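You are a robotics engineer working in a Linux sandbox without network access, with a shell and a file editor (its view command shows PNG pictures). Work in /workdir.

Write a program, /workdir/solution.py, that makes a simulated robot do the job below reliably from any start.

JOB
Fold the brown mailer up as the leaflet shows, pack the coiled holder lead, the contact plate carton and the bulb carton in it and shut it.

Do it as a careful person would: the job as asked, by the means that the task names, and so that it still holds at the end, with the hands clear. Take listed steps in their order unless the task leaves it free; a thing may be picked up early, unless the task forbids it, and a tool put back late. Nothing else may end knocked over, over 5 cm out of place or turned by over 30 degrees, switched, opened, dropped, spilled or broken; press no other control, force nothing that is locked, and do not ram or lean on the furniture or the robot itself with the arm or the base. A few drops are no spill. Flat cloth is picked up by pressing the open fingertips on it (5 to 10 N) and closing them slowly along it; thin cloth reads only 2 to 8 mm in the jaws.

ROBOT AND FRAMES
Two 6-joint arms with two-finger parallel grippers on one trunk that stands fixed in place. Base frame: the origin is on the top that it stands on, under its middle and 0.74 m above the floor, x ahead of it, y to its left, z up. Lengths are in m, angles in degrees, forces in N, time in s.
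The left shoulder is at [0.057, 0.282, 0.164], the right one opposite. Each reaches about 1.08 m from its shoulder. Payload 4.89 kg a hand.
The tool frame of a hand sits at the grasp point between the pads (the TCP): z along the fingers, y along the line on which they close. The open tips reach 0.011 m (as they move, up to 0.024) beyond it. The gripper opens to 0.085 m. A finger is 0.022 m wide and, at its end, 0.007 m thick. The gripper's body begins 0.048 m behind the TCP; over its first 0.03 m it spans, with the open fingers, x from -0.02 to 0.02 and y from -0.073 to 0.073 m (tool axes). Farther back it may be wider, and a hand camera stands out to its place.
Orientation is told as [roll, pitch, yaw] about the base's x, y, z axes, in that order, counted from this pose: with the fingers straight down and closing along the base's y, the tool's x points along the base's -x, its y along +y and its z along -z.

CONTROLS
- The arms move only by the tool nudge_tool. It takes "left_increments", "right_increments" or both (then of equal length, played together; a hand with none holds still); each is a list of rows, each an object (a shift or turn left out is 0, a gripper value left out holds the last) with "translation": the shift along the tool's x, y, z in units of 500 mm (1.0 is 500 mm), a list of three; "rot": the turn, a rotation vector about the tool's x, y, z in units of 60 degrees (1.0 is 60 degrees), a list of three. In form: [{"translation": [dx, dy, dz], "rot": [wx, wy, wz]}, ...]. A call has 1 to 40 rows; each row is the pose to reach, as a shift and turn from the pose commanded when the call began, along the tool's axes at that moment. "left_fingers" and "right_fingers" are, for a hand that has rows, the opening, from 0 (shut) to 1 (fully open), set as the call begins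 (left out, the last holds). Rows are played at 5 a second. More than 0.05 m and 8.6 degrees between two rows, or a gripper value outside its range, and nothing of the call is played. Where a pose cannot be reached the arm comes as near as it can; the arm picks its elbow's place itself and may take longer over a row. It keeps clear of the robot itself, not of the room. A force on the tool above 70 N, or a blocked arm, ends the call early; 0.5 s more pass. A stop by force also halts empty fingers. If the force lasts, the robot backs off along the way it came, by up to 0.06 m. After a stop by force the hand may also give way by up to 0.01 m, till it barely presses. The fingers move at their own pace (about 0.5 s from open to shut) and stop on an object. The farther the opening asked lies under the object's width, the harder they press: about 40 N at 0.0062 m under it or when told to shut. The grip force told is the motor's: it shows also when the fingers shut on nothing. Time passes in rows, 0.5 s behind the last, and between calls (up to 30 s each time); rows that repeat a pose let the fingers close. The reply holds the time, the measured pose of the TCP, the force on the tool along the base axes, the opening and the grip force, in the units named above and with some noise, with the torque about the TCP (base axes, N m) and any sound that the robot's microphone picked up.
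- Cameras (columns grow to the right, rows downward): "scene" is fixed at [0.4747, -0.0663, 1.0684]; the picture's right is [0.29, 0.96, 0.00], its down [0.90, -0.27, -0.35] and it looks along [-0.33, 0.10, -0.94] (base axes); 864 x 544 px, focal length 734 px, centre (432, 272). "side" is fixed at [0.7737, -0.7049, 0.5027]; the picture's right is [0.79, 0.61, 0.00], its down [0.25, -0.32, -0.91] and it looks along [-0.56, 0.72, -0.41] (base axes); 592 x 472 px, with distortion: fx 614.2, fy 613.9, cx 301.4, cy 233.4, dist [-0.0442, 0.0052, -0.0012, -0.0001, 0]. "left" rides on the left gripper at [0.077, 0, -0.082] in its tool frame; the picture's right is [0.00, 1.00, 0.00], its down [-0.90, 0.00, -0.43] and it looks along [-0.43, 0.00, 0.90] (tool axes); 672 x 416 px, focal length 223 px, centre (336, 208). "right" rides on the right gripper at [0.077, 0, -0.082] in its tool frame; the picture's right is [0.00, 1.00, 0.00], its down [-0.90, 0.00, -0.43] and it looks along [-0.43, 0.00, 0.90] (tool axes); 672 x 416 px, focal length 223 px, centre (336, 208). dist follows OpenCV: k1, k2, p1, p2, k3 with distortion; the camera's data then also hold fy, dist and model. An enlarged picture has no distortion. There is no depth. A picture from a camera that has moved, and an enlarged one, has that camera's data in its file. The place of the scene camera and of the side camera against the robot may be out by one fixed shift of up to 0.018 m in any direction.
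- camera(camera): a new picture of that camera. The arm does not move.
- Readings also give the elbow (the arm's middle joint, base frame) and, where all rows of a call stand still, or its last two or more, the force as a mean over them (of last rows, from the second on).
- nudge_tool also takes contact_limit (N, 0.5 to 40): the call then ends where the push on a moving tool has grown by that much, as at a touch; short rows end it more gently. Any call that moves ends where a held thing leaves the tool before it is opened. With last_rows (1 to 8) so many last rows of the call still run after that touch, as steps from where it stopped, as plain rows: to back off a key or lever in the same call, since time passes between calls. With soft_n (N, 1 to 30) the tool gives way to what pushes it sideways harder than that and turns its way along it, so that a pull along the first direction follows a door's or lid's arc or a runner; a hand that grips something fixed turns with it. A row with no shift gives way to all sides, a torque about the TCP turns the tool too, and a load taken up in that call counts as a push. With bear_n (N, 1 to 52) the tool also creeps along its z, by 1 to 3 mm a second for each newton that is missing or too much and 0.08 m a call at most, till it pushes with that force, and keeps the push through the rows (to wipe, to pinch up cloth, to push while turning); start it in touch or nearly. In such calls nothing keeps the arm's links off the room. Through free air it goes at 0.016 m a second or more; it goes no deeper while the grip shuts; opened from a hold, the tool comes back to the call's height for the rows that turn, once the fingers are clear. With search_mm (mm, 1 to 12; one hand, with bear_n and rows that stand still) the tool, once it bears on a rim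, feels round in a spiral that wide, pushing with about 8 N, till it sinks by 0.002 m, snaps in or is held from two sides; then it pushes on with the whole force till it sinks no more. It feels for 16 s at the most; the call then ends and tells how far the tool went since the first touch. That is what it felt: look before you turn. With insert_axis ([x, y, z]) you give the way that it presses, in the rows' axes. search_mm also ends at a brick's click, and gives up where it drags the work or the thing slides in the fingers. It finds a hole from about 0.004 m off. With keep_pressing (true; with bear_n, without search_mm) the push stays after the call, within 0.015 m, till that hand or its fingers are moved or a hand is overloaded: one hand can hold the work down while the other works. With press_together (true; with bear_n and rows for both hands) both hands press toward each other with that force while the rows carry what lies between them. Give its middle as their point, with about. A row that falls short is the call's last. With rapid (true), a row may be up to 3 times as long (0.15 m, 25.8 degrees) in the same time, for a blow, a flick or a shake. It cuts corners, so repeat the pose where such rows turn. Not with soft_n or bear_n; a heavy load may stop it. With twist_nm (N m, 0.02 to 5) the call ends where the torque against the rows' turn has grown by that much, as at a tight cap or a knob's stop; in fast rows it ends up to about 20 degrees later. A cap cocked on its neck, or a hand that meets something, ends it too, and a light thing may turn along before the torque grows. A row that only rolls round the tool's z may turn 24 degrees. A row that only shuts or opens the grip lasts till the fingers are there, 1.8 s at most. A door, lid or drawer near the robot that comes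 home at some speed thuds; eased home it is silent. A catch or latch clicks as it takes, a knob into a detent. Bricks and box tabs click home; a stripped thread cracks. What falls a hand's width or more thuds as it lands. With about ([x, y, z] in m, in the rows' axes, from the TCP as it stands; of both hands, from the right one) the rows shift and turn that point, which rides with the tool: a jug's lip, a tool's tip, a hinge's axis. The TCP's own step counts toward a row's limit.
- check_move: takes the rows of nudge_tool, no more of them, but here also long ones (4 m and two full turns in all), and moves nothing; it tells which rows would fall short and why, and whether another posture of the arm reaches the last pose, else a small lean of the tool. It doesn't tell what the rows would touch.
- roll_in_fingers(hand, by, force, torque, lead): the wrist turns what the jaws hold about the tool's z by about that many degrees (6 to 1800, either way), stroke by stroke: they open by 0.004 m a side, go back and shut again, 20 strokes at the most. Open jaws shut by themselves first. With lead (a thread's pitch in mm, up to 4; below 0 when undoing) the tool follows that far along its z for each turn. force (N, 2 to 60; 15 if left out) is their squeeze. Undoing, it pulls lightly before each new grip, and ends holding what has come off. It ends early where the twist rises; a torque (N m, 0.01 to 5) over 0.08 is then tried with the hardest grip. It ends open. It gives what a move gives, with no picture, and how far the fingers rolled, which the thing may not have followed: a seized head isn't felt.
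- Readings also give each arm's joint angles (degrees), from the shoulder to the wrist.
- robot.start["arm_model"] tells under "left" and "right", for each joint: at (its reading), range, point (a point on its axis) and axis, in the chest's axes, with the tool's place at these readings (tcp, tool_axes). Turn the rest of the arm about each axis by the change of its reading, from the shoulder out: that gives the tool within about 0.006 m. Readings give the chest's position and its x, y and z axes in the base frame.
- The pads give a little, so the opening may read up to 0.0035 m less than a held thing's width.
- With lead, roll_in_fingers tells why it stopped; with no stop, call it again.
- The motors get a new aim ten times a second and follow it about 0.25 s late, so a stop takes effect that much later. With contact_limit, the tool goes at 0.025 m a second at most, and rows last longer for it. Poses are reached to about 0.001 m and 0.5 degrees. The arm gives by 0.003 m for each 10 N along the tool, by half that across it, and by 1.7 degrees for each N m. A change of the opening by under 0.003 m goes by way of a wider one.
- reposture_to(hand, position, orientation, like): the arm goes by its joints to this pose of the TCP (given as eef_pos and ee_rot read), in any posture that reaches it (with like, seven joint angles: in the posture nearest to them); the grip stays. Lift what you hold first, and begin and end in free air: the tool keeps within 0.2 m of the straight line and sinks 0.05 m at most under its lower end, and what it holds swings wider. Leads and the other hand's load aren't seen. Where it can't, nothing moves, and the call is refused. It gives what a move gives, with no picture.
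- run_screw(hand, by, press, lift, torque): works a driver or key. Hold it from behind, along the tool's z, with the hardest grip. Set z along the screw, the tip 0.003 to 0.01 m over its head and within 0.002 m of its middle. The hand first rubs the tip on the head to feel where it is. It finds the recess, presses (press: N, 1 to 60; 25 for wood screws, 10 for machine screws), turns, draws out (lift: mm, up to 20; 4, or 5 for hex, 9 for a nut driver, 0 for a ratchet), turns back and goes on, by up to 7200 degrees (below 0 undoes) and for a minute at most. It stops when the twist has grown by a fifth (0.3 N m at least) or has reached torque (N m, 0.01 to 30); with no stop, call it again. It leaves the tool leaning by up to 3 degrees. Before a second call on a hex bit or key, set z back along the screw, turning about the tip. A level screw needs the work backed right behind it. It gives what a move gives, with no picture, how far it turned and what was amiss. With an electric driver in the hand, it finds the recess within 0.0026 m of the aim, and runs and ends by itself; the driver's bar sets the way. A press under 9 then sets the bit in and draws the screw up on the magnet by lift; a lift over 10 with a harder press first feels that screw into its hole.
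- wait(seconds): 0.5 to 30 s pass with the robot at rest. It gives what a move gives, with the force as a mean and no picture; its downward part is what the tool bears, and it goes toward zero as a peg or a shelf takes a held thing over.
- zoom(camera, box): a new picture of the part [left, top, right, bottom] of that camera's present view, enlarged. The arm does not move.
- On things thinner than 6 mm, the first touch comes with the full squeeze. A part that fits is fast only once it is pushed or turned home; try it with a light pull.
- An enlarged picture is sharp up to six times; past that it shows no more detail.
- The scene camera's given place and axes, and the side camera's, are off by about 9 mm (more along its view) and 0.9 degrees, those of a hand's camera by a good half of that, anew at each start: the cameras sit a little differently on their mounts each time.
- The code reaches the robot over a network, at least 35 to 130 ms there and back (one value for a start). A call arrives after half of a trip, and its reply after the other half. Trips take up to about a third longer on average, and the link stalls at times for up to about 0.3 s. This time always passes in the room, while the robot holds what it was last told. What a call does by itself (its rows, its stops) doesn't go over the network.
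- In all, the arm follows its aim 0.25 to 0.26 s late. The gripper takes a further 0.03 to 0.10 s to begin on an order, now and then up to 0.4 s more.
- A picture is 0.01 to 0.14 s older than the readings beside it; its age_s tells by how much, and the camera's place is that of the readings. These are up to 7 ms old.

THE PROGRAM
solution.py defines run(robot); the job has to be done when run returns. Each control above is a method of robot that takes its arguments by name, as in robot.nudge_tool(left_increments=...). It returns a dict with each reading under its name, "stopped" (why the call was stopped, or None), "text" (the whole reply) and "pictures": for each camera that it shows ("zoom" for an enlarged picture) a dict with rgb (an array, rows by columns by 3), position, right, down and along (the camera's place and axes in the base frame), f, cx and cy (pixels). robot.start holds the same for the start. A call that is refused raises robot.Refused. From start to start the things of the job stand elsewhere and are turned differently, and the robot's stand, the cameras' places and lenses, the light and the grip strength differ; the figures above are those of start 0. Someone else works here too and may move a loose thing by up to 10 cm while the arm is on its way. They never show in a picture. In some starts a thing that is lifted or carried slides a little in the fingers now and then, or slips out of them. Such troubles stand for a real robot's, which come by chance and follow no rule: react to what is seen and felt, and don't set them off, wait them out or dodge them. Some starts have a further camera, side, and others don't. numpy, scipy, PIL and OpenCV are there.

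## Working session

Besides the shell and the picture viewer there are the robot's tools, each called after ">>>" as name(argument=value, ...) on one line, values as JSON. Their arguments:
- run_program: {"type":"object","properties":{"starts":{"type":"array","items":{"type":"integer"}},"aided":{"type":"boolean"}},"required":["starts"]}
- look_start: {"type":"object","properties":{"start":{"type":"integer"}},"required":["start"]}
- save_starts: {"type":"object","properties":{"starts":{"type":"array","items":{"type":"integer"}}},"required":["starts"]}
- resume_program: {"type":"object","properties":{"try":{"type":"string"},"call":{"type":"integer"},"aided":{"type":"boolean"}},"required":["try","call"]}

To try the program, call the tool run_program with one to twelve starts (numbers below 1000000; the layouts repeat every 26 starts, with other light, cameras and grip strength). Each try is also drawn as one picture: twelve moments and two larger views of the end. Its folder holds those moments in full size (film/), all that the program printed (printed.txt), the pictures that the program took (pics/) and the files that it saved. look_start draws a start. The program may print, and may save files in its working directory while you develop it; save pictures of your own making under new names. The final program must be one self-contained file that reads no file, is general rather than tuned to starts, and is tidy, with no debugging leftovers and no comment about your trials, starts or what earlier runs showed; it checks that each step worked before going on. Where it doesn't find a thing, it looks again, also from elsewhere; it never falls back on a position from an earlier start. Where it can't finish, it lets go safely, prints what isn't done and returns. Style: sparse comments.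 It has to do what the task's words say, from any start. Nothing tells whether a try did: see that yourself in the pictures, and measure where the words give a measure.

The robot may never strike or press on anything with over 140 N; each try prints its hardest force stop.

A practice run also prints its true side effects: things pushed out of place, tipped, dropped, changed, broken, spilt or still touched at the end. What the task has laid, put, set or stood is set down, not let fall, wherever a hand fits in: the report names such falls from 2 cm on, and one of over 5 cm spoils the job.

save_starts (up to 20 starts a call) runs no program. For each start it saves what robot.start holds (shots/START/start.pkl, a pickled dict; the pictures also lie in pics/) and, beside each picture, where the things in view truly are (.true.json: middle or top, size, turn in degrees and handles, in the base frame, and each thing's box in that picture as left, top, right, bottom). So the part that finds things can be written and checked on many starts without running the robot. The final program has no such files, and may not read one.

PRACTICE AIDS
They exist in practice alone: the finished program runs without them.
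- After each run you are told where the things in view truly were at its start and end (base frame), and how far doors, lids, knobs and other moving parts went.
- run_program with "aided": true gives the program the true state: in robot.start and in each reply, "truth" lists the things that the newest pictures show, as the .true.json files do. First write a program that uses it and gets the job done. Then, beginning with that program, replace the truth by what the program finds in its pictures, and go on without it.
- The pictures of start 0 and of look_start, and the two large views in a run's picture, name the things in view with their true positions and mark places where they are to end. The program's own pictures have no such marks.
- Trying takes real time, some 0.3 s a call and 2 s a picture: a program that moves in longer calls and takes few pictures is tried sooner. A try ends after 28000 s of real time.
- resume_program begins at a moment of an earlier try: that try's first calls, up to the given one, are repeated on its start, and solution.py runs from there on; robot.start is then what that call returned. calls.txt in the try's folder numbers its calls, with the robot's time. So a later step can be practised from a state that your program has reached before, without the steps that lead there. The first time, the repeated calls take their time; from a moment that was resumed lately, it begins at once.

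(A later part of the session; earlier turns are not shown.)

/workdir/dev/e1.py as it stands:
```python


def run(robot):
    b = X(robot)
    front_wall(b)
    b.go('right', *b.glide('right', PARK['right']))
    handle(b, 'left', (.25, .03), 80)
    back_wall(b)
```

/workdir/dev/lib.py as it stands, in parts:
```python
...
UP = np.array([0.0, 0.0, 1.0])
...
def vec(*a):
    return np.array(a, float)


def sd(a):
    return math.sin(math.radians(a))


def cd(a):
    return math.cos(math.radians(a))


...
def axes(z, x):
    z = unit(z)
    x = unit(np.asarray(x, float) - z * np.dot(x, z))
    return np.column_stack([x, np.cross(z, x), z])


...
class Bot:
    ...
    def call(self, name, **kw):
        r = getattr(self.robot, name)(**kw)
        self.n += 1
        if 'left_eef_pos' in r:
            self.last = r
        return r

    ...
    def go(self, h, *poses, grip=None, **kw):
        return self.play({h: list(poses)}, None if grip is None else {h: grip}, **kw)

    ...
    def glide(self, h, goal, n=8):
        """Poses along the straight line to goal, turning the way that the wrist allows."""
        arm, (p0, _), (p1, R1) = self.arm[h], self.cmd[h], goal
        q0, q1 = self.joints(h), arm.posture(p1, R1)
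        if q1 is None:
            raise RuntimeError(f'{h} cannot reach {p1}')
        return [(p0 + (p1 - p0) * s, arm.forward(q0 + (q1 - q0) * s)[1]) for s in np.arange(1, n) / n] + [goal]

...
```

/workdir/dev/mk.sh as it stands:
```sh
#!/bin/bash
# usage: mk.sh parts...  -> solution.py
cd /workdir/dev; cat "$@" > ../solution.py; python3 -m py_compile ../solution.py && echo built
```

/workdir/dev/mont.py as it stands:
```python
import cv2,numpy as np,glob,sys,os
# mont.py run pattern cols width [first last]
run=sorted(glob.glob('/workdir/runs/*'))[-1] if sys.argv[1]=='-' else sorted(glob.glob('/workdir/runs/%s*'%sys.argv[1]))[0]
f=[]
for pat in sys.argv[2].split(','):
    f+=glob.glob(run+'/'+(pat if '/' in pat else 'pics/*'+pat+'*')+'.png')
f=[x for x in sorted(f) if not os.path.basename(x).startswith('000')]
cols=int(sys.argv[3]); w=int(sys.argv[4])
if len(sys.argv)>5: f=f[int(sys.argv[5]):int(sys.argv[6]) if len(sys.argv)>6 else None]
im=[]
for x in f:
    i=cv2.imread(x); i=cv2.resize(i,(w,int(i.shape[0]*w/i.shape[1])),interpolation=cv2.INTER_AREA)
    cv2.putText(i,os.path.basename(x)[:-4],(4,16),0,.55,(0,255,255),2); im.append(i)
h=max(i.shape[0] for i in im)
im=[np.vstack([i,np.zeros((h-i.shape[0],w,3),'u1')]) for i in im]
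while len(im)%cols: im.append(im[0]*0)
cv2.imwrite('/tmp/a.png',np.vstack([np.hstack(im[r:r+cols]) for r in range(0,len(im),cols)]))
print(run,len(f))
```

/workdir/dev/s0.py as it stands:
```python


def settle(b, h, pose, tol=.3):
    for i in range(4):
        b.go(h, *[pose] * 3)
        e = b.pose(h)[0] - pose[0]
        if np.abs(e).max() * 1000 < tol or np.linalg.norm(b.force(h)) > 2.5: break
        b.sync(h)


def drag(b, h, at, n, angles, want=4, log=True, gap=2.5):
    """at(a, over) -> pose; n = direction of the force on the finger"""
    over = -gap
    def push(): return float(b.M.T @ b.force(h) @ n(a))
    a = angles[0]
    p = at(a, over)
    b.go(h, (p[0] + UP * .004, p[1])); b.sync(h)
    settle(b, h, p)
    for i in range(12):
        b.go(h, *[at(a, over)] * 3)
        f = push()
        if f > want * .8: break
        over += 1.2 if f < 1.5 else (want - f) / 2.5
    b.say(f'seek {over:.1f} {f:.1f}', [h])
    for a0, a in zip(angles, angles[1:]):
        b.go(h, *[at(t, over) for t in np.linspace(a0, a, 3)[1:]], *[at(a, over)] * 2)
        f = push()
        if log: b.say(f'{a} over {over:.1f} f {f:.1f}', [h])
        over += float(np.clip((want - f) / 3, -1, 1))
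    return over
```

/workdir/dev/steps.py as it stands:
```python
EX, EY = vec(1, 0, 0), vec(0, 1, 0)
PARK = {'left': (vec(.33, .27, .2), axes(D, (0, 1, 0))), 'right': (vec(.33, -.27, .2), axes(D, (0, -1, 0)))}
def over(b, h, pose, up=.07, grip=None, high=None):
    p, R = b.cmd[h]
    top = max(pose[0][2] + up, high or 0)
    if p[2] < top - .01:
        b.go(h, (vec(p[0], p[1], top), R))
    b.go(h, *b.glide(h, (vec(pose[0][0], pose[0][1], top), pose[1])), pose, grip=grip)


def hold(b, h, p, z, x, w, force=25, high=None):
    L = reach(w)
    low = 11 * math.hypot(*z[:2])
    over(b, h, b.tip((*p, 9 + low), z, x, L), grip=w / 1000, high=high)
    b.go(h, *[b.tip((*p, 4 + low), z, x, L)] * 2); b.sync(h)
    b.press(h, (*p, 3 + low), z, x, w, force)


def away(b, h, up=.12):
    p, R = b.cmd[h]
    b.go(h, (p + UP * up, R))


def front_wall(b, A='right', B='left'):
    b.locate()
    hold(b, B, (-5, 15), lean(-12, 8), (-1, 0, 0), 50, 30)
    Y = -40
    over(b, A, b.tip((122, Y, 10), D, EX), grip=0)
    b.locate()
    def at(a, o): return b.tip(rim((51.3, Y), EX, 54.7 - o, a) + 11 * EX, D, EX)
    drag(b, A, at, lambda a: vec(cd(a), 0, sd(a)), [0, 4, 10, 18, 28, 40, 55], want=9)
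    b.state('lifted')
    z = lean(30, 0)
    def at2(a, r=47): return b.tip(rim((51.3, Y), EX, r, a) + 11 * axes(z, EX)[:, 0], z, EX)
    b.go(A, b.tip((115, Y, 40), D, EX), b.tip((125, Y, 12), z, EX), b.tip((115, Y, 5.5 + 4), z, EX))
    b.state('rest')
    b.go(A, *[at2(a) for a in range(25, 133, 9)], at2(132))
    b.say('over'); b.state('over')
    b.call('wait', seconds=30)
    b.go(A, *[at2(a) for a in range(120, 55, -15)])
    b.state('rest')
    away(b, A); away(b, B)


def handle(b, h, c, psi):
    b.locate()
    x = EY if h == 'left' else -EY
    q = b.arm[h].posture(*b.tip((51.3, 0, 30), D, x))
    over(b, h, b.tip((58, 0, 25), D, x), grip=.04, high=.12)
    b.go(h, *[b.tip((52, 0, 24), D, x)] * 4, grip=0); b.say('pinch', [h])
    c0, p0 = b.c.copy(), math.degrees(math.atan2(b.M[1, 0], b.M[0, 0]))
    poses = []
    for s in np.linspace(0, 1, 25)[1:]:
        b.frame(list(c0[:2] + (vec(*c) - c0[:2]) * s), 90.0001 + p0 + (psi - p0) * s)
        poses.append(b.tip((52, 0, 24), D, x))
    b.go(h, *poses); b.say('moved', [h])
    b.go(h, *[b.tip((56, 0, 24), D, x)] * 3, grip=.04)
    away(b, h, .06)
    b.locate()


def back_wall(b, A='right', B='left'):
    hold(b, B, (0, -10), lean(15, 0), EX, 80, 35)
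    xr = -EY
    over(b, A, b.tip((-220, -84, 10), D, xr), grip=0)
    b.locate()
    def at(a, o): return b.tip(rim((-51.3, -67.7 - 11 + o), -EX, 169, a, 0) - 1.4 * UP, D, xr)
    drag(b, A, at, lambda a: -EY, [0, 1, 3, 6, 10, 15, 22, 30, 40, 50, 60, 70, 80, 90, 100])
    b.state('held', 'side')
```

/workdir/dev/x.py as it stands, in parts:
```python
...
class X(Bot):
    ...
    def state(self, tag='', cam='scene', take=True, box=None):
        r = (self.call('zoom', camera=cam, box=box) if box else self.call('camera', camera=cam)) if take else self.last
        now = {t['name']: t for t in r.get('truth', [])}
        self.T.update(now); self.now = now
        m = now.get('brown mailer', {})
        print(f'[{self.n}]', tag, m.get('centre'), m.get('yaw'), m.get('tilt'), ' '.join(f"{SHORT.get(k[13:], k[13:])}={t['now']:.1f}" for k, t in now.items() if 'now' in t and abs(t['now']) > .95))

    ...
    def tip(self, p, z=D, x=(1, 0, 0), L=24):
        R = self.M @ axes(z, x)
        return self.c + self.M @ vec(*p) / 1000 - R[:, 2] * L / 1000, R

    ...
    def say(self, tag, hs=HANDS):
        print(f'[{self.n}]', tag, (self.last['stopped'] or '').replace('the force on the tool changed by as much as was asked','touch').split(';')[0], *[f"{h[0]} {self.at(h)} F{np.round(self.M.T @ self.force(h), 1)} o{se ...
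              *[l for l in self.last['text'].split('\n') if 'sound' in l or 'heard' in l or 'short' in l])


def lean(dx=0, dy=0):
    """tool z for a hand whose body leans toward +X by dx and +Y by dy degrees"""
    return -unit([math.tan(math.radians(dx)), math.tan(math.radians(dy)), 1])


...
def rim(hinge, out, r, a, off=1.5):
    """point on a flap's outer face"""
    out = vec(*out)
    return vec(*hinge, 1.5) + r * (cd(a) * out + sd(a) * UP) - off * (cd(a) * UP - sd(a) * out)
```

```bash
cd /workdir
python3 - <<'EOF'
s=open('/workdir/dev/steps.py').read()
s=s[:s.index('def back_wall')]
s=s.replace("hold(b, B, (-5, 15), lean(-12, 8), (-1, 0, 0), 50, 30)","hold(b, B, (-8, 15), lean(-12, 0), (-1, 0, 0), 50, 25)")
s+='''def back_wall(b, A='right', B='left'):
    hold(b, B, (8, 0), lean(15, 0), EX, 60, 20)
    z, x = EY, UP
    def at(a, Y=-88): return b.tip(rim((-51.3, Y), -EX, 112, a, 1.5 + 11), z, x)
    b.go(A, *b.glide(A, b.tip((-165, -150, 100), z, x)), b.tip((-165, -150, -20), z, x), at(-4), grip=0)
    b.say('under'); b.state()
    for a0 in (0, 40, 80):
        b.go(A, *[at(a) for a in range(a0, min(a0 + 40, 104) + 1, 8)]); b.say('up'); b.state('', 'side')
    b.go(A, *[at(a) for a in range(96, 40, -10)], at(40, -150))
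    b.state('rest')
    away(b, B)
'''
open('/workdir/dev/steps.py','w').write(s)
EOF
sed -i 's/(.25, .03), 80)/(.29, .03), 90)/' dev/e1.py
dev/mk.sh lib.py model.py x.py s0.py steps.py e1.py
```

```text
built
```

>>> run_program(starts=[8], aided=true)

```text
start 8: the program ran to its end; ended at 112 s after 57 calls; force stops 0; side effects: none; picture: runs/028_start8/film.png
truly, at the start (base frame, m): brown mailer middle [0.217, -0.008, 0.002], turned 94.0 degrees; coiled holder lead middle [0.235, -0.31, 0.009], turned 139.0 degrees; brown mailer inside top [0.213, -0.008, 0.003], turned 94.0 degrees; contact plate carton middle [0.072, 0.213, 0.01], turned 41.0 degrees; bulb carton middle [0.227, 0.257, 0.014], turned 71.0 degrees; brown mailer left front ear middle [0.302, -0.104, 0.002], turned to -0.0 degrees (shut 90.0, open 0.0); brown mailer front wall middle [0.296, -0.002, 0.002], turned to 0.0 degrees (shut 90.0, open 0.0)
truly, at the end (base frame, m): brown mailer middle [0.292, 0.03, 0.002], turned 180.0 degrees; coiled holder lead middle [0.235, -0.31, 0.009], turned 139.0 degrees; brown mailer inside top [0.292, 0.026, 0.003], turned 180.0 degrees; contact plate carton middle [0.072, 0.213, 0.01], turned 41.0 degrees; bulb carton middle [0.227, 0.257, 0.014], turned 71.0 degrees; brown mailer front wall middle [0.292, 0.087, 0.028], turned to 78.3 degrees (shut 90.0, open 0.0); brown mailer left lid wing middle [0.383, -0.095, 0.077], turned to 1.5 degrees (shut 90.0, open 0.0); brown mailer back wall middle [0.292, -0.041, 0.021], turned to 45.0 degrees (shut 90.0, open 0.0); brown mailer left back ear middle [0.394, -0.04, 0.02], turned to 0.1 degrees (shut 90.0, open 0.0); brown mailer right front ear middle [0.19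, 0.087, 0.027], turned to 0.0 degrees (shut 90.0, open 0.0); brown mailer left front ear middle [0.394, 0.086, 0.027], turned to 0.0 degrees (shut 90.0, open 0.0); brown mailer right outer wall middle [0.181, 0.031, 0.002], turned to 0.3 degrees (shut 90.0, open 0.0); brown mailer left outer wall middle [0.403, 0.03, 0.002], turned to 0.1 degrees (shut 90.0, open 0.0); brown mailer right back ear middle [0.189, -0.039, 0.02], turned to 0.1 degrees (shut 90.0, open 0.0); brown mailer lid middle [0.291, -0.095, 0.076], turned to 1.0 degrees (shut 90.0, open 0.0); brown mailer right wall top middle [0.15, 0.031, 0.002], turned to -0.0 degrees (shut 90.0, open 0.0)
truly, parts that move: brown mailer left front ear turns from 90 (shut) to 0 (open) degrees: -0 at the start, -0 to -0 on the way, 0 at the end; brown mailer front wall turns from 90 (shut) to 0 (open) degrees: 0 at the start, 0 to 131.9 on the way, 78.3 at the end; brown mailer back wall turns from 90 (shut) to 0 (open) degrees: -0 at the start, -0 to 101.6 on the way, 45 at the end; brown mailer right outer wall turns from 90 (shut) to 0 (open) degrees: -0 at the start, -0 to 0.4 on the way, 0.3 at the end; brown mailer right back ear turns from 90 (shut) to 0 (open) degrees: 0 at the start, 0 to 0.1 on the way, 0.1 at the end; brown mailer right front ear turns from 90 (shut) to 0 (open) degrees: -0 at the start, -0 to -0 on the way, 0 at the end; brown mailer left outer wall turns from 90 (shut) to 0 (open) degrees: -0 at the start, -0 to 0.1 on the way, 0.1 at the end; brown mailer right wall top turns from 90 (shut) to 0 (open) degrees: -0 at the start, -0 to -0 on the way, -0 at the end
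[0] start [0.217, -0.008, 0.002] 94.0 0 
[1] loc [0.217, -0.008, 0.002] 94.0 0 
    at 0.2174 -0.008 4.4
    press left 8.6 [-2.4  4.2 21.2] [-7.6 13.8  4.5]
[9] loc [0.218, -0.008, 0.002] 94.0 0 
    at 0.2176 -0.008 3.95
[16] seek 2.6 9.6  r [117.4 -40.1   0.1] F[ 9.6 -1.7  1.7] o0.0
[17] 4 over 2.6 f 9.2  r [117.2 -40.1   2.5] F[ 9.2 -1.3  0. ] o0.0
[18] 10 over 2.6 f 9.0  r [116.3 -40.3   8.2] F[ 9.3 -0.9 -0.7] o0.0
[19] 18 over 2.6 f 9.3  r [115.  -40.3  14.7] F[10.4 -1.6 -1.8] o0.0
[20] 28 over 2.4 f 7.9  r [111.3 -40.1  24. ] F[ 9.1 -0.9 -0.3] o0.0
[21] 40 over 2.8 f 8.5  r [105.6 -39.5  33.7] F[ 9.  -1.4  2.4] o0.0
[22] 55 over 3.0 f 8.4  r [ 95.8 -39.5  44.2] F[7.5 0.2 5. ] o0.0
[23] lifted [0.217, -0.008, 0.002] 94.0 0 F=50.2
[25] rest [0.217, -0.008, 0.002] 94.0 0 F=21.2
[26] over  l [-7.4 13.5  1.2] F[-4.2  2.3 22.3] o50.8 r [ 30.7 -39.5  31.3] F[2.5 0.  2.3] o0.0
[27] over [0.217, -0.008, 0.002] 94.0 0 F=131.6
[30] rest [0.217, -0.008, 0.002] 94.0 0 F=78.3
[34] loc [0.217, -0.008, 0.002] 94.0 0 F=78.3
    at 0.217 -0.008 3.63
[37] pinch  l [51.3  0.7 24.6] F[-0.   0.8  1.8] o2.8
[38] moved  l [52.3 -0.6 24.7] F[-0.4  0.1  3.9] o3.1
[41] loc [0.292, 0.031, 0.002] 180.0 0 F=78.4
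    at 0.2915 0.0305 89.75
    press left 6.8 [-0.8  2.9 16.5] [ 7.9 -0.5  5.4]
[47] under  l [ 6.2 -0.5 -0.2] F[ 2.3  1.  16.2] o61.3 r [-161.5  -88.3  -20.2] F[-0.1  0.8  0.3] o0.0
[48]  [0.292, 0.03, 0.001] 180.0 0 F=78.3
[49] up  l [ 6.1 -0.5 -0.2] F[ 1.4  1.1 17. ] o61.3 r [-144.   -87.8   61.8] F[-1.3 -0.6 -2.2] o0.0
[50]  [0.292, 0.03, 0.001] 180.0 0 lw=9.4 F=78.3 B=35.1 lid=7.7
[51] up  l [ 6.2 -0.5 -0.2] F[ 1.5  1.6 17.5] o61.3 r [-81.9 -87.4 107.8] F[-1.7 -0.9  0. ] o0.0
[52]  [0.292, 0.03, 0.001] 180.0 0 lw=6.6 F=78.3 B=77.0 lid=6.8
[53] up  l [ 6.2 -0.5 -0.2] F[ 1.6  1.3 16.1] o61.3 r [-35.9 -87.2 112. ] F[-1.3 -0.3  0.7] o0.0
[54]  [0.292, 0.03, 0.001] 180.0 0 lw=7.4 F=78.3 B=101.6 lid=6.3
[56] rest [0.292, 0.03, 0.001] 180.0 0 F=78.3 B=45.1 lw=1.5 lid=1.0
```

```bash
cd /workdir
python3 - <<'EOF'
s=open('/workdir/dev/steps.py').read()
s=s.replace("range(25, 133, 9)], at2(132))","range(25, 146, 9)], at2(146))").replace("range(120, 55, -15)","range(135, 70, -15)")
s=s.replace("[0, 4, 10, 18, 28, 40, 55], want=9)","[0, 4, 10, 18, 28, 40, 55], want=9, log=False)")
s=s.replace("b.say('up'); b.state('', 'side')","")
s=s.replace("""    over(b, h, b.tip((58, 0, 25), D, x), grip=.04, high=.12)""","""    over(b, h, b.tip((55, 0, 25), D, x), grip=.04, high=.12)""").replace("b.tip((56, 0, 24), D, x)","b.tip((53, 0, 24), D, x)")
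s+='''

def overfold_back(b, A='right', B='left'):
    hold(b, B, (0, 155), D, EY, 80, 20)
    z, x = lean(-10, 0), -EY
    def at(a): return b.tip(rim((-51.3, -92), -EX, 122, a) - 9 * EX * sd(min(a, 90)), z, x)
    over(b, A, b.tip((-185, -92, 75), z, x), grip=0, high=.22)
    b.state()
    b.go(A, *[at(a) for a in range(40, 150, 9)]); b.say('over'); b.state('over', 'side')
    b.call('wait', seconds=30)
    b.go(A, *[at(a) for a in range(140, 60, -10)])
    b.state('rest')
    away(b, A); away(b, B)


def ear(b, A, e, s):
    """e=+1 front, -1 back; s = side"""
    z = lean(-e * 12, s * 40)
    def at(a):
        along = vec(-e * sd(a), s * cd(a), 0)
        normal = vec(e * cd(a), s * sd(a), 0)
        R = axes(z, EX)
        corners = [R @ vec(i * 11, j * 6.5, 0) for i in (-1, 1) for j in (-1, 1)]
        back = -min(c @ normal for c in corners)
        return b.tip(vec(e * 51.3, s * 80, 22) + 34 * along + (1.5 + back) * normal, z, EX)
    p = at(-25)
    o = b.M @ vec(0, s * .05, .02)
    b.go(A, *b.glide(A, (p[0] + o + UP * .08, p[1])), (p[0] + o, p[1]), p, grip=0)
    b.go(A, *[at(a) for a in range(-10, 186, 15)]); b.say('ear'); b.state('ear', 'side')
    b.call('wait', seconds=10)
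    b.go(A, *[at(a) for a in range(170, 60, -15)])
    p = at(65)
    b.go(A, (p[0] + o, p[1]))
    b.state('rest')
'''
open('/workdir/dev/steps.py','w').write(s)
EOF
cat > dev/e1.py <<'EOF'


def run(robot):
    b = X(robot)
    front_wall(b)
    b.go('right', *b.glide('right', PARK['right']))
    handle(b, 'left', (.29, .03), 90)
    back_wall(b)
    handle(b, 'left', (.27, .03), 45)
    overfold_back(b)
    b.go('right', *b.glide('right', PARK['right']))
    handle(b, 'left', (.29, .03), 90)
    hold(b, 'left', (8, 40), D, EX, 50, 20)
    ear(b, 'right', -1, -1)
    ear(b, 'right', 1, -1)
EOF
dev/mk.sh lib.py model.py x.py s0.py steps.py e1.py
```

```text
built
```

>>> run_program(starts=[8], aided=true)

```text
start 8: the program crashed; ended at 194 s after 86 calls; force stops 0; side effects: kit box on the floor; picture: runs/029_start8/film.png
truly, at the start (base frame, m): brown mailer middle [0.217, -0.008, 0.002], turned 94.0 degrees; coiled holder lead middle [0.235, -0.31, 0.009], turned 139.0 degrees; brown mailer inside top [0.213, -0.008, 0.003], turned 94.0 degrees; contact plate carton middle [0.072, 0.213, 0.01], turned 41.0 degrees; bulb carton middle [0.227, 0.257, 0.014], turned 71.0 degrees; brown mailer left front ear middle [0.302, -0.104, 0.002], turned to -0.0 degrees (shut 90.0, open 0.0); brown mailer front wall middle [0.296, -0.002, 0.002], turned to 0.0 degrees (shut 90.0, open 0.0)
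truly, at the end (base frame, m): brown mailer middle [0.831, -0.254, -0.738], turned 12.0 degrees; coiled holder lead middle [0.235, -0.31, 0.009], turned 139.0 degrees; brown mailer inside top [0.83, -0.251, -0.737], turned 12.0 degrees; bulb carton middle [0.242, 0.27, 0.014], turned 76.0 degrees; red banded flat plug middle [0.285, -0.645, 0.008], turned 90.0 degrees
truly, parts that move: brown mailer left front ear turns from 90 (shut) to 0 (open) degrees: -0 at the start, -17.2 to -0 on the way, -5.8 at the end; brown mailer front wall turns from 90 (shut) to 0 (open) degrees: 0 at the start, 0 to 142.3 on the way, 84.6 at the end; brown mailer back wall turns from 90 (shut) to 0 (open) degrees: -0 at the start, -0 to 126.8 on the way, 80.2 at the end; brown mailer right outer wall turns from 90 (shut) to 0 (open) degrees: -0 at the start, -1.6 to 0.8 on the way, 0.7 at the end; brown mailer right back ear turns from 90 (shut) to 0 (open) degrees: 0 at the start, -4.4 to 0.1 on the way, -1 at the end; brown mailer right front ear turns from 90 (shut) to 0 (open) degrees: -0 at the start, -17.2 to -0 on the way, -5.8 at the end; brown mailer left outer wall turns from 90 (shut) to 0 (open) degrees: -0 at the start, -0 to 0.4 on the way, 0.4 at the end; brown mailer right wall top turns from 90 (shut) to 0 (open) degrees: -0 at the start, -0.3 to 0.7 on the way, -0.3 at the end
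38.0 0 lw=4.5 ro=-1.6 rbe=-1.4 lfe=-5.8 rfe=-5.8 rw=-20.1 lbe=-2.2 lid=11.4
[75] rest [0.276, 0.035, 0.002] 138.0 0 rbe=-1.0 rfe=-5.8 rw=-11.9 lbe=-1.0 lw=1.4 B=126.8 F=84.8 lid=4.2
[79] loc [0.289, 0.053, 0.002] 123.0 0 rbe=-1.0 rw=-17.1 rfe=-5.8 B=80.2 lid=-1.1 F=84.6 lw=1.4
    at 0.2891 0.053 33.01
[82] pinch  l [52.   5.2  6.7] F[-0.4 -0.4  0.3] o0.1
[83] moved  l [55.6  2.2  7.3] F[-0.2 -0.5  0.3] o0.1
[86] loc [0.831, -0.254, -0.738] 12.0 0 
solution.py:269: RuntimeWarning: invalid value encountered in scalar divide
  r = np.sum((B - B.mean()) * np.conj(A - A.mean())); r /= abs(r)
    at nan nan nan
  r = _umath_linalg.det(a, signature=signature)
Traceback (most recent call last):
  File "solution.py", line 463, in run
    hold(b, 'left', (8, 40), D, EX, 50, 20)
    ~~~~^^^^^^^^^^^^^^^^^^^^^^^^^^^^^^^^^^^
  File "solution.py", line 358, in hold
    over(b, h, b.tip((*p, 9 + low), z, x, L), grip=w / 1000, high=high)
    ~~~~^^^^^^^^^^^^^^^^^^^^^^^^^^^^^^^^^^^^^^^^^^^^^^^^^^^^^^^^^^^^^^^
  File "solution.py", line 352, in over
    b.go(h, *b.glide(h, (vec(pose[0][0], pose[0][1], top), pose[1])), pose, grip=grip)
             ~~~~~~~^^^^^^^^^^^^^^^^^^^^^^^^^^^^^^^^^^^^^^^^^^^^^^^^
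  File "solution.py", line 167, in glide
    q0, q1 = self.joints(h), arm.posture(p1, R1)
                             ~~~~~~~~~~~^^^^^^^^
  File "solution.py", line 81, in posture
    spin = (Rot.from_matrix(S.T @ R).as_quat()[2:] * 1.0)
            ~~~~~~~~~~~~~~~^^^^^^^^^
  File "scipy/spatial/transform/_rotation.pyx", line 1159, in scipy.spatial.transform._rotation.Rotation.from_matrix
numpy.linalg.LinAlgError: SVD did not converge
```

```bash
cd /workdir; tail -n +6 runs/029_start8/printed.txt | head -32 | cut -c1-190
```

```text
    at 0.2176 -0.008 3.95
[16] seek 3.4 9.3  r [117.2 -40.6   0.7] F[ 9.3 -1.   0.9] o0.0
[23] lifted [0.217, -0.008, 0.002] 94.0 0 F=50.9
[25] rest [0.217, -0.008, 0.002] 94.0 0 F=21.8
[26] over  l [-7.5 13.4  1.3] F[-3.9  1.5 22.8] o50.9 r [ 25.3 -39.8  26.4] F[ 6.6 -0.8  7.7] o0.0
[27] over [0.217, -0.008, 0.002] 94.0 0 F=140.8 lfe=-11.3 rfe=-11.3
[30] rest [0.217, -0.008, 0.002] 94.0 0 F=84.9 lfe=-5.8 rfe=-5.8
[34] loc [0.217, -0.008, 0.002] 94.0 0 F=84.9 rfe=-5.8 lfe=-5.8
    at 0.217 -0.008 3.63
[37] pinch  l [51.5  1.3 23.2] F[-0.  -0.3  1.4] o2.7
[38] moved  l [51.9  0.4 23.2] F[-0.6  0.3  1.3] o2.7
[41] loc [0.291, 0.03, 0.002] 180.0 0 F=85.0 rfe=-5.8 lfe=-5.8
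    at 0.291 0.0304 89.78
    press left 7.0 [-2.2  3.1 17.8] [7.8 0.  5.3]
[47] under  l [ 6.1 -0.3 -0.3] F[ 3.6 -0.1 19.1] o61.7 r [-161.7  -88.5  -18.3] F[-0.7 -0.   0. ] o0.0
[48]  [0.291, 0.029, 0.001] 180.0 0 F=84.9 lfe=-5.8 rfe=-5.8
[53] rest [0.291, 0.029, 0.001] 180.0 0 F=84.9 B=44.8 lw=1.5 lfe=-5.8 rfe=-5.8
[55] loc [0.291, 0.029, 0.002] 180.0 0 F=84.9 lw=1.5 B=44.7 lfe=-5.8 rfe=-5.8 lid=1.0
    at 0.291 0.0292 89.96
[58] pinch  l [52.9  1.1 24.2] F[0.2 0.6 0.4] o2.9
[59] moved  l [51.7  0.4 23.9] F[0.1 0.1 0.2] o2.9
[62] loc [0.27, 0.029, 0.002] 135.0 0 F=85.0 rfe=-5.8 lfe=-5.8 B=39.7
    at 0.2704 0.0295 45.01
    press left 5.4 [-2.5  3.8 18.3] [ -0.4 155.2   2.5]
[70]  [0.271, 0.029, 0.002] 135.0 0 lw=1.4 rfe=-5.8 F=84.9
[71] over  l [ -0.8 154.   -9.3] F[ 0.2  0.5 14.3] o81.6 r [ 43.2 -90.3  67.6] F[-1.6 -0.7  3. ] o0.0
[72] over [0.276, 0.035, 0.002] 138.0 0 lw=4.5 ro=-1.6 rbe=-1.4 lfe=-5.8 rfe=-5.8 rw=-20.1 lbe=-2.2 lid=11.4
[75] rest [0.276, 0.035, 0.002] 138.0 0 rbe=-1.0 rfe=-5.8 rw=-11.9 lbe=-1.0 lw=1.4 B=126.8 F=84.8 lid=4.2
[79] loc [0.289, 0.053, 0.002] 123.0 0 rbe=-1.0 rw=-17.1 rfe=-5.8 B=80.2 lid=-1.1 F=84.6 lw=1.4
    at 0.2891 0.053 33.01
[82] pinch  l [52.   5.2  6.7] F[-0.4 -0.4  0.3] o0.1
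[83] moved  l [55.6  2.2  7.3] F[-0.2 -0.5  0.3] o0.1
```

View /workdir/runs/029_start8/film.png

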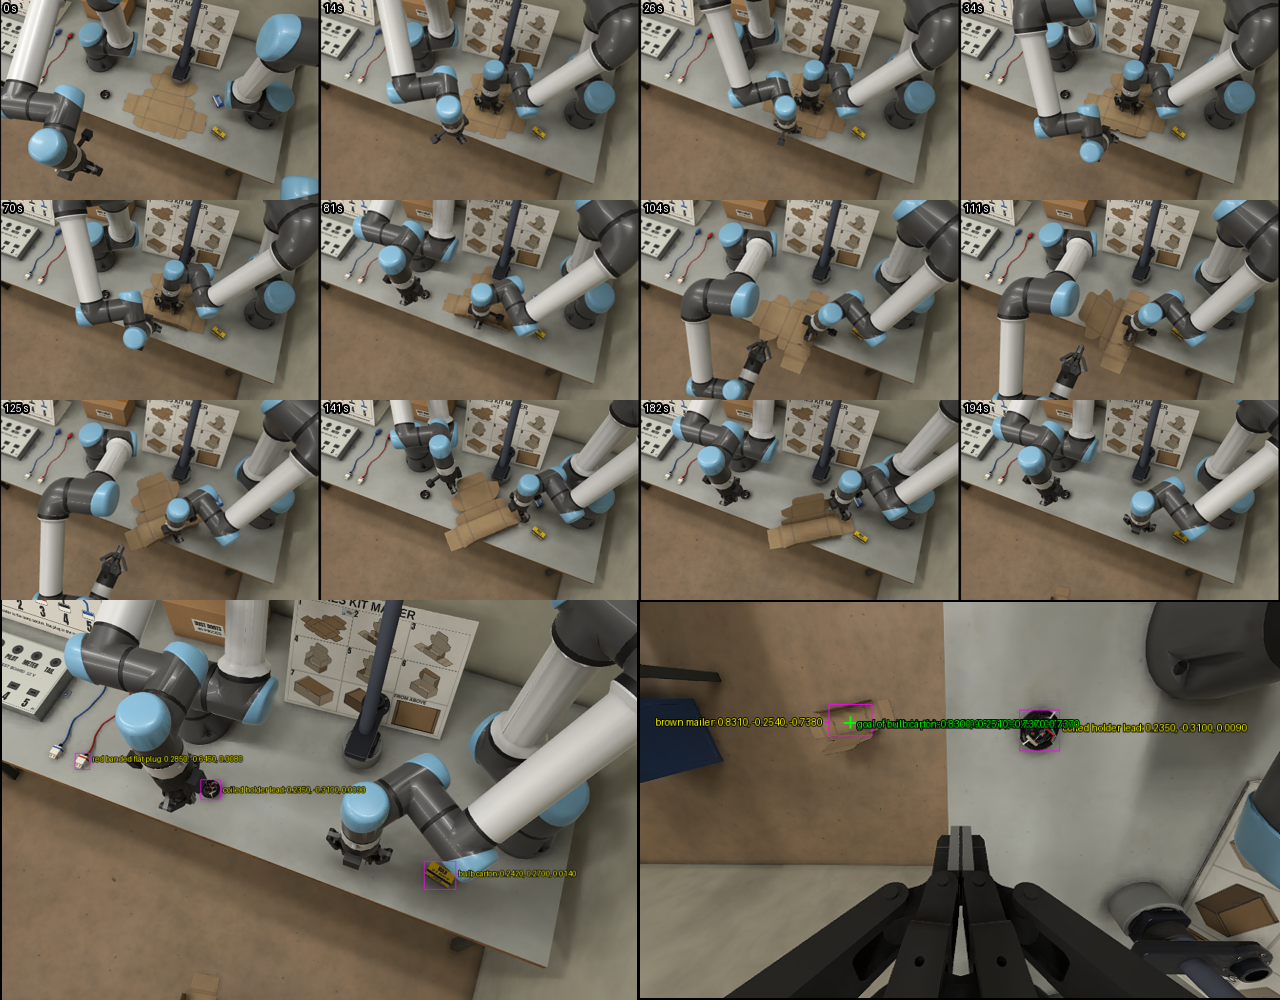

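```bash
cd /workdir; python3 - <<'EOF'
s=open('/workdir/dev/steps.py').read()
s=s.replace("hold(b, B, (0, 155), D, EY, 80, 20)","hold(b, B, (0, 183), D, EY, 70, 25, high=.2)")
s=s.replace("range(40, 150, 9)]); b.say('over'); b.state('over', 'side')\n    b.call('wait', seconds=30)","range(41, 141, 9)]); b.say('over'); b.state('over', 'side')\n    for i in range(3): b.call('wait', seconds=30)").replace("range(140, 60, -10)","range(130, 55, -10)")
s=s.replace("    away(b, A); away(b, B)\n\n\ndef ear","    away(b, A, .15); away(b, B, .24)\n\n\ndef ear")
s=s.replace("grip=.04, high=.12)","grip=.04, high=.15)")
open('/workdir/dev/steps.py','w').write(s)
EOF
sed -i 's/(.27, .03), 45)/(.27, .0), 45)/' dev/e1.py
dev/mk.sh lib.py model.py x.py s0.py steps.py e1.py
```

```text
built
```

>>> run_program(starts=[8], aided=true)

```text
start 8: the program crashed; ended at 105 s after 50 calls; force stops 0; side effects: kit box is still touched; picture: runs/030_start8/film.png
truly, at the start (base frame, m): brown mailer middle [0.217, -0.008, 0.002], turned 94.0 degrees; coiled holder lead middle [0.235, -0.31, 0.009], turned 139.0 degrees; brown mailer inside top [0.213, -0.008, 0.003], turned 94.0 degrees; contact plate carton middle [0.072, 0.213, 0.01], turned 41.0 degrees; bulb carton middle [0.227, 0.257, 0.014], turned 71.0 degrees; brown mailer left front ear middle [0.302, -0.104, 0.002], turned to -0.0 degrees (shut 90.0, open 0.0); brown mailer front wall middle [0.296, -0.002, 0.002], turned to 0.0 degrees (shut 90.0, open 0.0)
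truly, at the end (base frame, m): brown mailer middle [0.217, -0.006, 0.002], turned 94.0 degrees; coiled holder lead middle [0.235, -0.31, 0.009], turned 139.0 degrees; brown mailer inside top [0.213, -0.007, 0.003], turned 94.0 degrees; contact plate carton middle [0.072, 0.213, 0.01], turned 41.0 degrees; bulb carton middle [0.227, 0.257, 0.014], turned 71.0 degrees; brown mailer front wall middle [0.296, -0.001, 0.003], turned to 4.2 degrees (shut 90.0, open 0.0); brown mailer back wall middle [0.138, -0.012, 0.002], turned to -0.0 degrees (shut 90.0, open 0.0); brown mailer left outer wall middle [0.225, -0.117, 0.002], turned to 0.1 degrees (shut 90.0, open 0.0); brown mailer right outer wall middle [0.21, 0.104, 0.002], turned to 0.1 degrees (shut 90.0, open 0.0); brown mailer left front ear middle [0.302, -0.103, 0.003], turned to 0.0 degrees (shut 90.0, open 0.0); brown mailer right front ear middle [0.288, 0.101, 0.003], turned to 0.1 degrees (shut 90.0, open 0.0); brown mailer left back ear middle [0.147, -0.114, 0.002], turned to 0.0 degrees (shut 90.0, open 0.0); brown mailer right back ear middle [0.133, 0.09, 0.002], turned to 0.1 degrees (shut 90.0, open 0.0); brown mailer left wall top middle [0.227, -0.148, 0.002], turned to -0.0 degrees (shut 90.0, open 0.0); brown mailer right wall top middle [0.208, 0.135, 0.002], turned to -0.0 degrees (shut 90.0, open 0.0); brown mailer lid middle [0.061, -0.017, 0.002], turned to 0.0 degrees (shut 90.0, open 0.0)
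truly, parts that move: brown mailer left front ear turns from 90 (shut) to 0 (open) degrees: -0 at the start, -0 to -0 on the way, 0 at the end; brown mailer front wall turns from 90 (shut) to 0 (open) degrees: 0 at the start, 0 to 15 on the way, 4.2 at the end; brown mailer back wall turns from 90 (shut) to 0 (open) degrees: -0 at the start, -0 to 0.1 on the way, -0 at the end; brown mailer right outer wall turns from 90 (shut) to 0 (open) degrees: -0 at the start, -0 to 0.1 on the way, 0.1 at the end; brown mailer right back ear turns from 90 (shut) to 0 (open) degrees: 0 at the start, 0 to 0.1 on the way, 0.1 at the end; brown mailer right front ear turns from 90 (shut) to 0 (open) degrees: -0 at the start, -0 to 0.1 on the way, 0.1 at the end; brown mailer left outer wall turns from 90 (shut) to 0 (open) degrees: -0 at the start, -0 to 0.2 on the way, 0.1 at the end; brown mailer right wall top turns from 90 (shut) to 0 (open) degrees: -0 at the start, -0 to -0 on the way, -0 at the end
[0] start [0.217, -0.008, 0.002] 94.0 0 
[1] loc [0.217, -0.008, 0.002] 94.0 0 
    at 0.2174 -0.008 4.4
    press left 9.1 [-5.8  2.4 22.8] [-7.7 13.1  4.6]
[10] loc [0.217, -0.007, 0.002] 94.0 0 
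    at 0.2171 -0.0069 4.12
[19] seek 2.8 9.1  r [116.8 -40.9   0.6] F[ 9.1 -1.   0.9] o0.0
[26] lifted [0.217, -0.007, 0.002] 94.0 0 F=4.1
[28] rest [0.217, -0.007, 0.002] 94.0 0 F=4.1
[29] over  l [-6.9 11.8  1.4] F[-2.1  1.6 21.7] o50.0 r [ 22.6 -40.4  24.3] F[ 0.2  0.1 -0.4] o0.0
[30] over [0.217, -0.007, 0.002] 94.0 0 F=4.1
[33] rest [0.217, -0.007, 0.002] 94.0 0 F=4.2
[37] loc [0.217, -0.006, 0.002] 94.0 0 F=4.2
    at 0.2167 -0.0063 3.75
[40] pinch  l [51.6  1.1 23.6] F[-0.6  0.2  0.5] o0.1
[41] moved  l [53.   0.6 23.7] F[-1.1  0.4 -1. ] o0.1
[44] loc [0.217, -0.006, 0.002] 94.0 0 F=4.2
    at 0.2167 -0.0063 3.76
    press left 6.8 [-5.   2.5 20.2] [ 7.9 -0.1  5.4]
Traceback (most recent call last):
  File "solution.py", line 458, in run
    back_wall(b)
    ~~~~~~~~~^^^
  File "solution.py", line 410, in back_wall
    b.go(A, *b.glide(A, b.tip((-165, -150, 100), z, x)), b.tip((-165, -150, -20), z, x), at(-4), grip=0)
             ~~~~~~~^^^^^^^^^^^^^^^^^^^^^^^^^^^^^^^^^^^
  File "solution.py", line 169, in glide
    raise RuntimeError(f'{h} cannot reach {p1}')
RuntimeError: right cannot reach [ 0.06342463 -0.1907727   0.1       ]
```

```bash
cd /workdir
python3 - <<'EOF'
s=open('/workdir/dev/steps.py').read()
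s=s.replace("hold(b, B, (-8, 15), lean(-12, 0), (-1, 0, 0), 50, 25)\n    Y = -40","hold(b, B, (-10, 12), lean(-12, 0), (-1, 0, 0), 70, 42)\n    Y = -28")
s=s.replace("[0, 4, 10, 18, 28, 40, 55], want=9, log=False)","[0, 4, 10, 18, 28, 40, 55], want=16, log=True)")
open('/workdir/dev/steps.py','w').write(s)
EOF
dev/mk.sh lib.py model.py x.py s0.py steps.py e1.py
```

```text
built
```

>>> run_program(starts=[8], aided=true)

```text
start 8: the program ran to its end; ended at 318 s after 112 calls; force stops 0; side effects: kit box is still touched; picture: runs/031_start8/film.png
truly, at the start (base frame, m): brown mailer middle [0.217, -0.008, 0.002], turned 94.0 degrees; coiled holder lead middle [0.235, -0.31, 0.009], turned 139.0 degrees; brown mailer inside top [0.213, -0.008, 0.003], turned 94.0 degrees; contact plate carton middle [0.072, 0.213, 0.01], turned 41.0 degrees; bulb carton middle [0.227, 0.257, 0.014], turned 71.0 degrees; brown mailer left front ear middle [0.302, -0.104, 0.002], turned to -0.0 degrees (shut 90.0, open 0.0); brown mailer front wall middle [0.296, -0.002, 0.002], turned to 0.0 degrees (shut 90.0, open 0.0)
truly, at the end (base frame, m): brown mailer middle [0.29, 0.029, 0.002], turned 179.0 degrees; coiled holder lead middle [0.235, -0.31, 0.009], turned 139.0 degrees; brown mailer inside top [0.29, 0.025, 0.003], turned 179.0 degrees; contact plate carton middle [0.072, 0.213, 0.01], turned 41.0 degrees; bulb carton middle [0.227, 0.257, 0.014], turned 71.0 degrees; brown mailer front wall middle [0.29, 0.09, 0.027], turned to 68.6 degrees (shut 90.0, open 0.0); brown mailer left inner wall middle [0.461, 0.027, -0.001], turned to -0.0 degrees (shut 90.0, open 0.0); brown mailer left wall top middle [0.431, 0.028, 0.0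], turned to -0.0 degrees (shut 90.0, open 0.0); brown mailer right outer wall middle [0.179, 0.03, 0.002], turned to 0.1 degrees (shut 90.0, open 0.0); brown mailer right front ear middle [0.188, 0.094, 0.025], turned to -7.0 degrees (shut 90.0, open 0.0); brown mailer left outer wall middle [0.401, 0.028, 0.001], turned to -1.5 degrees (shut 90.0, open 0.0); brown mailer back wall middle [0.289, -0.046, 0.016], turned to 31.9 degrees (shut 90.0, open 0.0); brown mailer left front ear middle [0.365, 0.069, 0.034], turned to 103.1 degrees (shut 90.0, open 0.0); brown mailer right back ear middle [0.187, -0.043, 0.015], turned to 0.0 degrees (shut 90.0, open 0.0); brown mailer right wall top middle [0.148, 0.031, 0.002], turned to -0.1 degrees (shut 90.0, open 0.0); brown mailer left back ear middle [0.391, -0.046, 0.015], turned to -1.4 degrees (shut 90.0, open 0.0)
truly, parts that move: brown mailer left front ear turns from 90 (shut) to 0 (open) degrees: -0 at the start, -18.4 to 172 on the way, 103.1 at the end; brown mailer front wall turns from 90 (shut) to 0 (open) degrees: 0 at the start, 0 to 142.8 on the way, 68.6 at the end; brown mailer back wall turns from 90 (shut) to 0 (open) degrees: -0 at the start, -0 to 100.5 on the way, 31.9 at the end; brown mailer right outer wall turns from 90 (shut) to 0 (open) degrees: -0 at the start, -0 to 0.1 on the way, 0.1 at the end; brown mailer right back ear turns from 90 (shut) to 0 (open) degrees: 0 at the start, 0 to 0.1 on the way, 0 at the end; brown mailer left outer wall turns from 90 (shut) to 0 (open) degrees: -0 at the start, -1.5 to 0.3 on the way, -1.5 at the end; brown mailer right front ear turns from 90 (shut) to 0 (open) degrees: -0 at the start, -18.4 to -0 on the way, -7 at the end; brown mailer right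 wall top turns from 90 (shut) to 0 (open) degrees: -0 at the start, -0.1 to -0 on the way, -0.1 at the end
over 7.3 f 16.3  r [ 96.  -28.7  43.7] F[13.4 -5.1 10.5] o0.1
[26] lifted [0.217, -0.008, 0.002] 94.0 0 F=52.1
[28] rest [0.217, -0.008, 0.002] 94.0 0 F=22.6
[29] over  l [-9.  10.4 -4.2] F[-4.7  1.9 37.1] o72.6 r [ 25.  -27.6  26.1] F[ 6.8 -0.6  7.9] o0.1
[30] over [0.217, -0.008, 0.002] 94.0 0 F=141.0 lfe=-11.6 rfe=-11.6
[33] rest [0.217, -0.008, 0.002] 94.0 0 F=85.2 lfe=-7.1 rfe=-7.1
[37] loc [0.217, -0.008, 0.002] 94.0 0 F=85.2 rfe=-7.1 lfe=-7.1
    at 0.2166 -0.0079 3.9
[40] pinch  l [51.9 -0.9 24.2] F[ 0.4 -0.3  2.3] o2.6
[41] moved  l [51.1  0.1 24.3] F[ 0.1 -0.1  0.8] o2.6
[44] loc [0.289, 0.029, 0.002] 180.0 0 F=85.2 lfe=-7.1 rfe=-7.1
    at 0.289 0.0294 89.79
    press left 6.5 [-0.8 -0.1 17.9] [ 7.1 -0.   5.5]
[50] under  l [ 5.6 -0.  -0.1] F[ 0.5 -0.5 18.3] o61.2 r [-161.8  -87.5  -19.9] F[ 0.2 -0.1  0. ] o0.1
[51]  [0.289, 0.029, 0.001] 180.0 0 F=85.2 lfe=-7.1 rfe=-7.1
[56] rest [0.289, 0.03, 0.001] 180.0 0 F=85.2 B=44.1 lw=1.4 rfe=-7.1 lfe=-7.1
[58] loc [0.289, 0.03, 0.002] 180.0 0 F=85.1 lw=1.4 B=44.0 rfe=-7.1 lfe=-7.1 lid=1.0
    at 0.2888 0.0302 89.96
[61] pinch  l [52.  -0.2 23.3] F[-1.6 -0.2  3. ] o2.6
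[62] moved  l [52.   0.4 23.5] F[ 0.6  0.6 -0.1] o2.6
[65] loc [0.27, 0.001, 0.002] 135.0 0 F=85.2 lfe=-7.1 rfe=-7.1 B=39.3
    at 0.27 0.0012 45.09
    press left 8.3 [-5.3  5.8 23.3] [ -0.5 182.6   2.4]
[75]  [0.27, 0.001, 0.002] 135.0 0 rfe=-7.1 lw=1.4 F=85.2 B=39.3
[76] over  l [ -0.3 181.9  -4.6] F[-0.4 -0.3  5. ] o69.3 r [ 31.6 -92.1  80.9] F[-1.   0.  -0.5] o0.1
[77] over [0.27, 0.001, 0.002] 135.0 0 lfe=-7.1 rfe=-7.1 F=85.2
[82] rest [0.27, 0.001, 0.002] 135.0 0 rfe=-7.0 B=37.8
[86] loc [0.27, 0.001, 0.002] 135.0 0 rfe=-7.0 F=85.1 B=37.8
    at 0.2699 0.0014 45.15
[89] pinch  l [51.9 -0.3 24.6] F[ 0.1 -0.3  2. ] o2.9
[90] moved  l [51.6  0.3 24.7] F[-0.1  0.8  2. ] o2.9
[93] loc [0.29, 0.03, 0.002] 180.0 0 F=85.2 lfe=-7.0 B=38.0
    at 0.29 0.0299 89.99
    press left 5.0 [-1.  -0.4 17.4] [ 7.7 39.8  2.9]
[100] ear  l [ 7.7 39.8 -0.6] F[ 0.1  0.6 15.1] o50.9 r [-39.9 -43.6  23.6] F[ 0.7  0.7 -0.5] o0.1
[101] ear [0.29, 0.03, 0.002] 180.0 0 F=85.2 lbe=-1.4 B=31.8 rfe=-7.0 lfe=-7.0
[105] rest [0.29, 0.03, 0.002] 180.0 0 F=85.2 rfe=-7.0 B=31.8 lbe=-1.4 lfe=-7.0
[107] ear  l [ 7.4 40.2 -0.7] F[ 1.8 -0.5 16.7] o50.7 r [ 42.4 -43.1  24.2] F[-0.6 -0.9 -1.3] o0.1
[108] ear [0.29, 0.029, 0.002] 179.0 0 lfe=172.0 F=66.5 lo=-1.5 rfe=-7.0 B=31.9 lbe=-1.4
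[112] rest [0.29, 0.029, 0.002] 179.0 0 F=68.6 rfe=-7.0 lo=-1.5 B=31.9 lfe=103.1 lbe=-1.4
```

```bash
cd /workdir; sed -n 4,13p runs/031_start8/printed.txt | cut -c1-120; sed -n 66,78p runs/031_start8/calls.txt | tr '\n' ';'; ls runs/031_start8/pics | tr '\n' ' '; python3 dev/mont.py - scene,side 3 560 10 16
```

```text
    press left 14 [-3.8  1.8 38. ] [-10.3  10.4   3.7]
[10] loc [0.217, -0.008, 0.002] 94.0 0 
    at 0.2173 -0.0081 3.98
[19] seek 5.4 14.1  r [117.2 -28.5   1.2] F[14.1 -2.6 -0.2] o0.1
[20] 4 over 5.4 f 15.1  r [116.9 -29.    4.6] F[15.1 -2.  -0.2] o0.1
[21] 10 over 5.7 f 14.3  r [116.1 -28.6   9.3] F[14.6 -2.2 -0.1] o0.1
[22] 18 over 6.3 f 14.8  r [114.7 -28.7  15.8] F[15.5 -4.6  0.2] o0.1
[23] 28 over 6.7 f 14.8  r [110.9 -28.7  25.1] F[15.2 -1.1  3.1] o0.1
[24] 40 over 7.1 f 15.4  r [105.7 -28.6  33.8] F[14.7 -3.5  6.4] o0.1
[25] 55 over 7.3 f 16.3  r [ 96.  -28.7  43.7] F[13.4 -5.1 10.5] o0.1
66 132.2 s nudge_tool;67 135.1 s nudge_tool;68 136.9 s nudge_tool;69 138.1 s nudge_tool;70 139.2 s nudge_tool;71 140.9 s nudge_tool;72 142.4 s nudge_tool;73 147.4 s nudge_tool;74 149.8 s nudge_tool;75 149.8 s camera;76 153.2 s nudge_tool;77 153.3 s camera;78 183.8 s wait;000_left.json 000_left.png 000_right.json 000_right.png 000_scene.json 000_scene.png 000_side.json 000_side.png 001_scene.json 001_scene.png 013_scene.json 013_scene.png 032_scene.json 032_scene.png 034_scene.json 034_scene.png 036_scene.json 036_scene.png 040_scene.json 040_scene.png 045_scene.json 045_scene.png 054_scene.json 054_scene.png 063_scene.json 063_scene.png 069_scene.json 069_scene.png 071_scene.json 071_scene.png 080_scene.json 080_scene.png 092_scene.json 092_scene.png 094_side.json 094_side.png 102_scene.json 102_scene.png 106_scene.json 106_scene.png 114_scene.json 114_scene.png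 123_side.json 123_side.png 128_scene.json 128_scene.png 131_side.json 131_side.png 136_scene.json 136_scene.png /workdir/runs/031_start8 6
```

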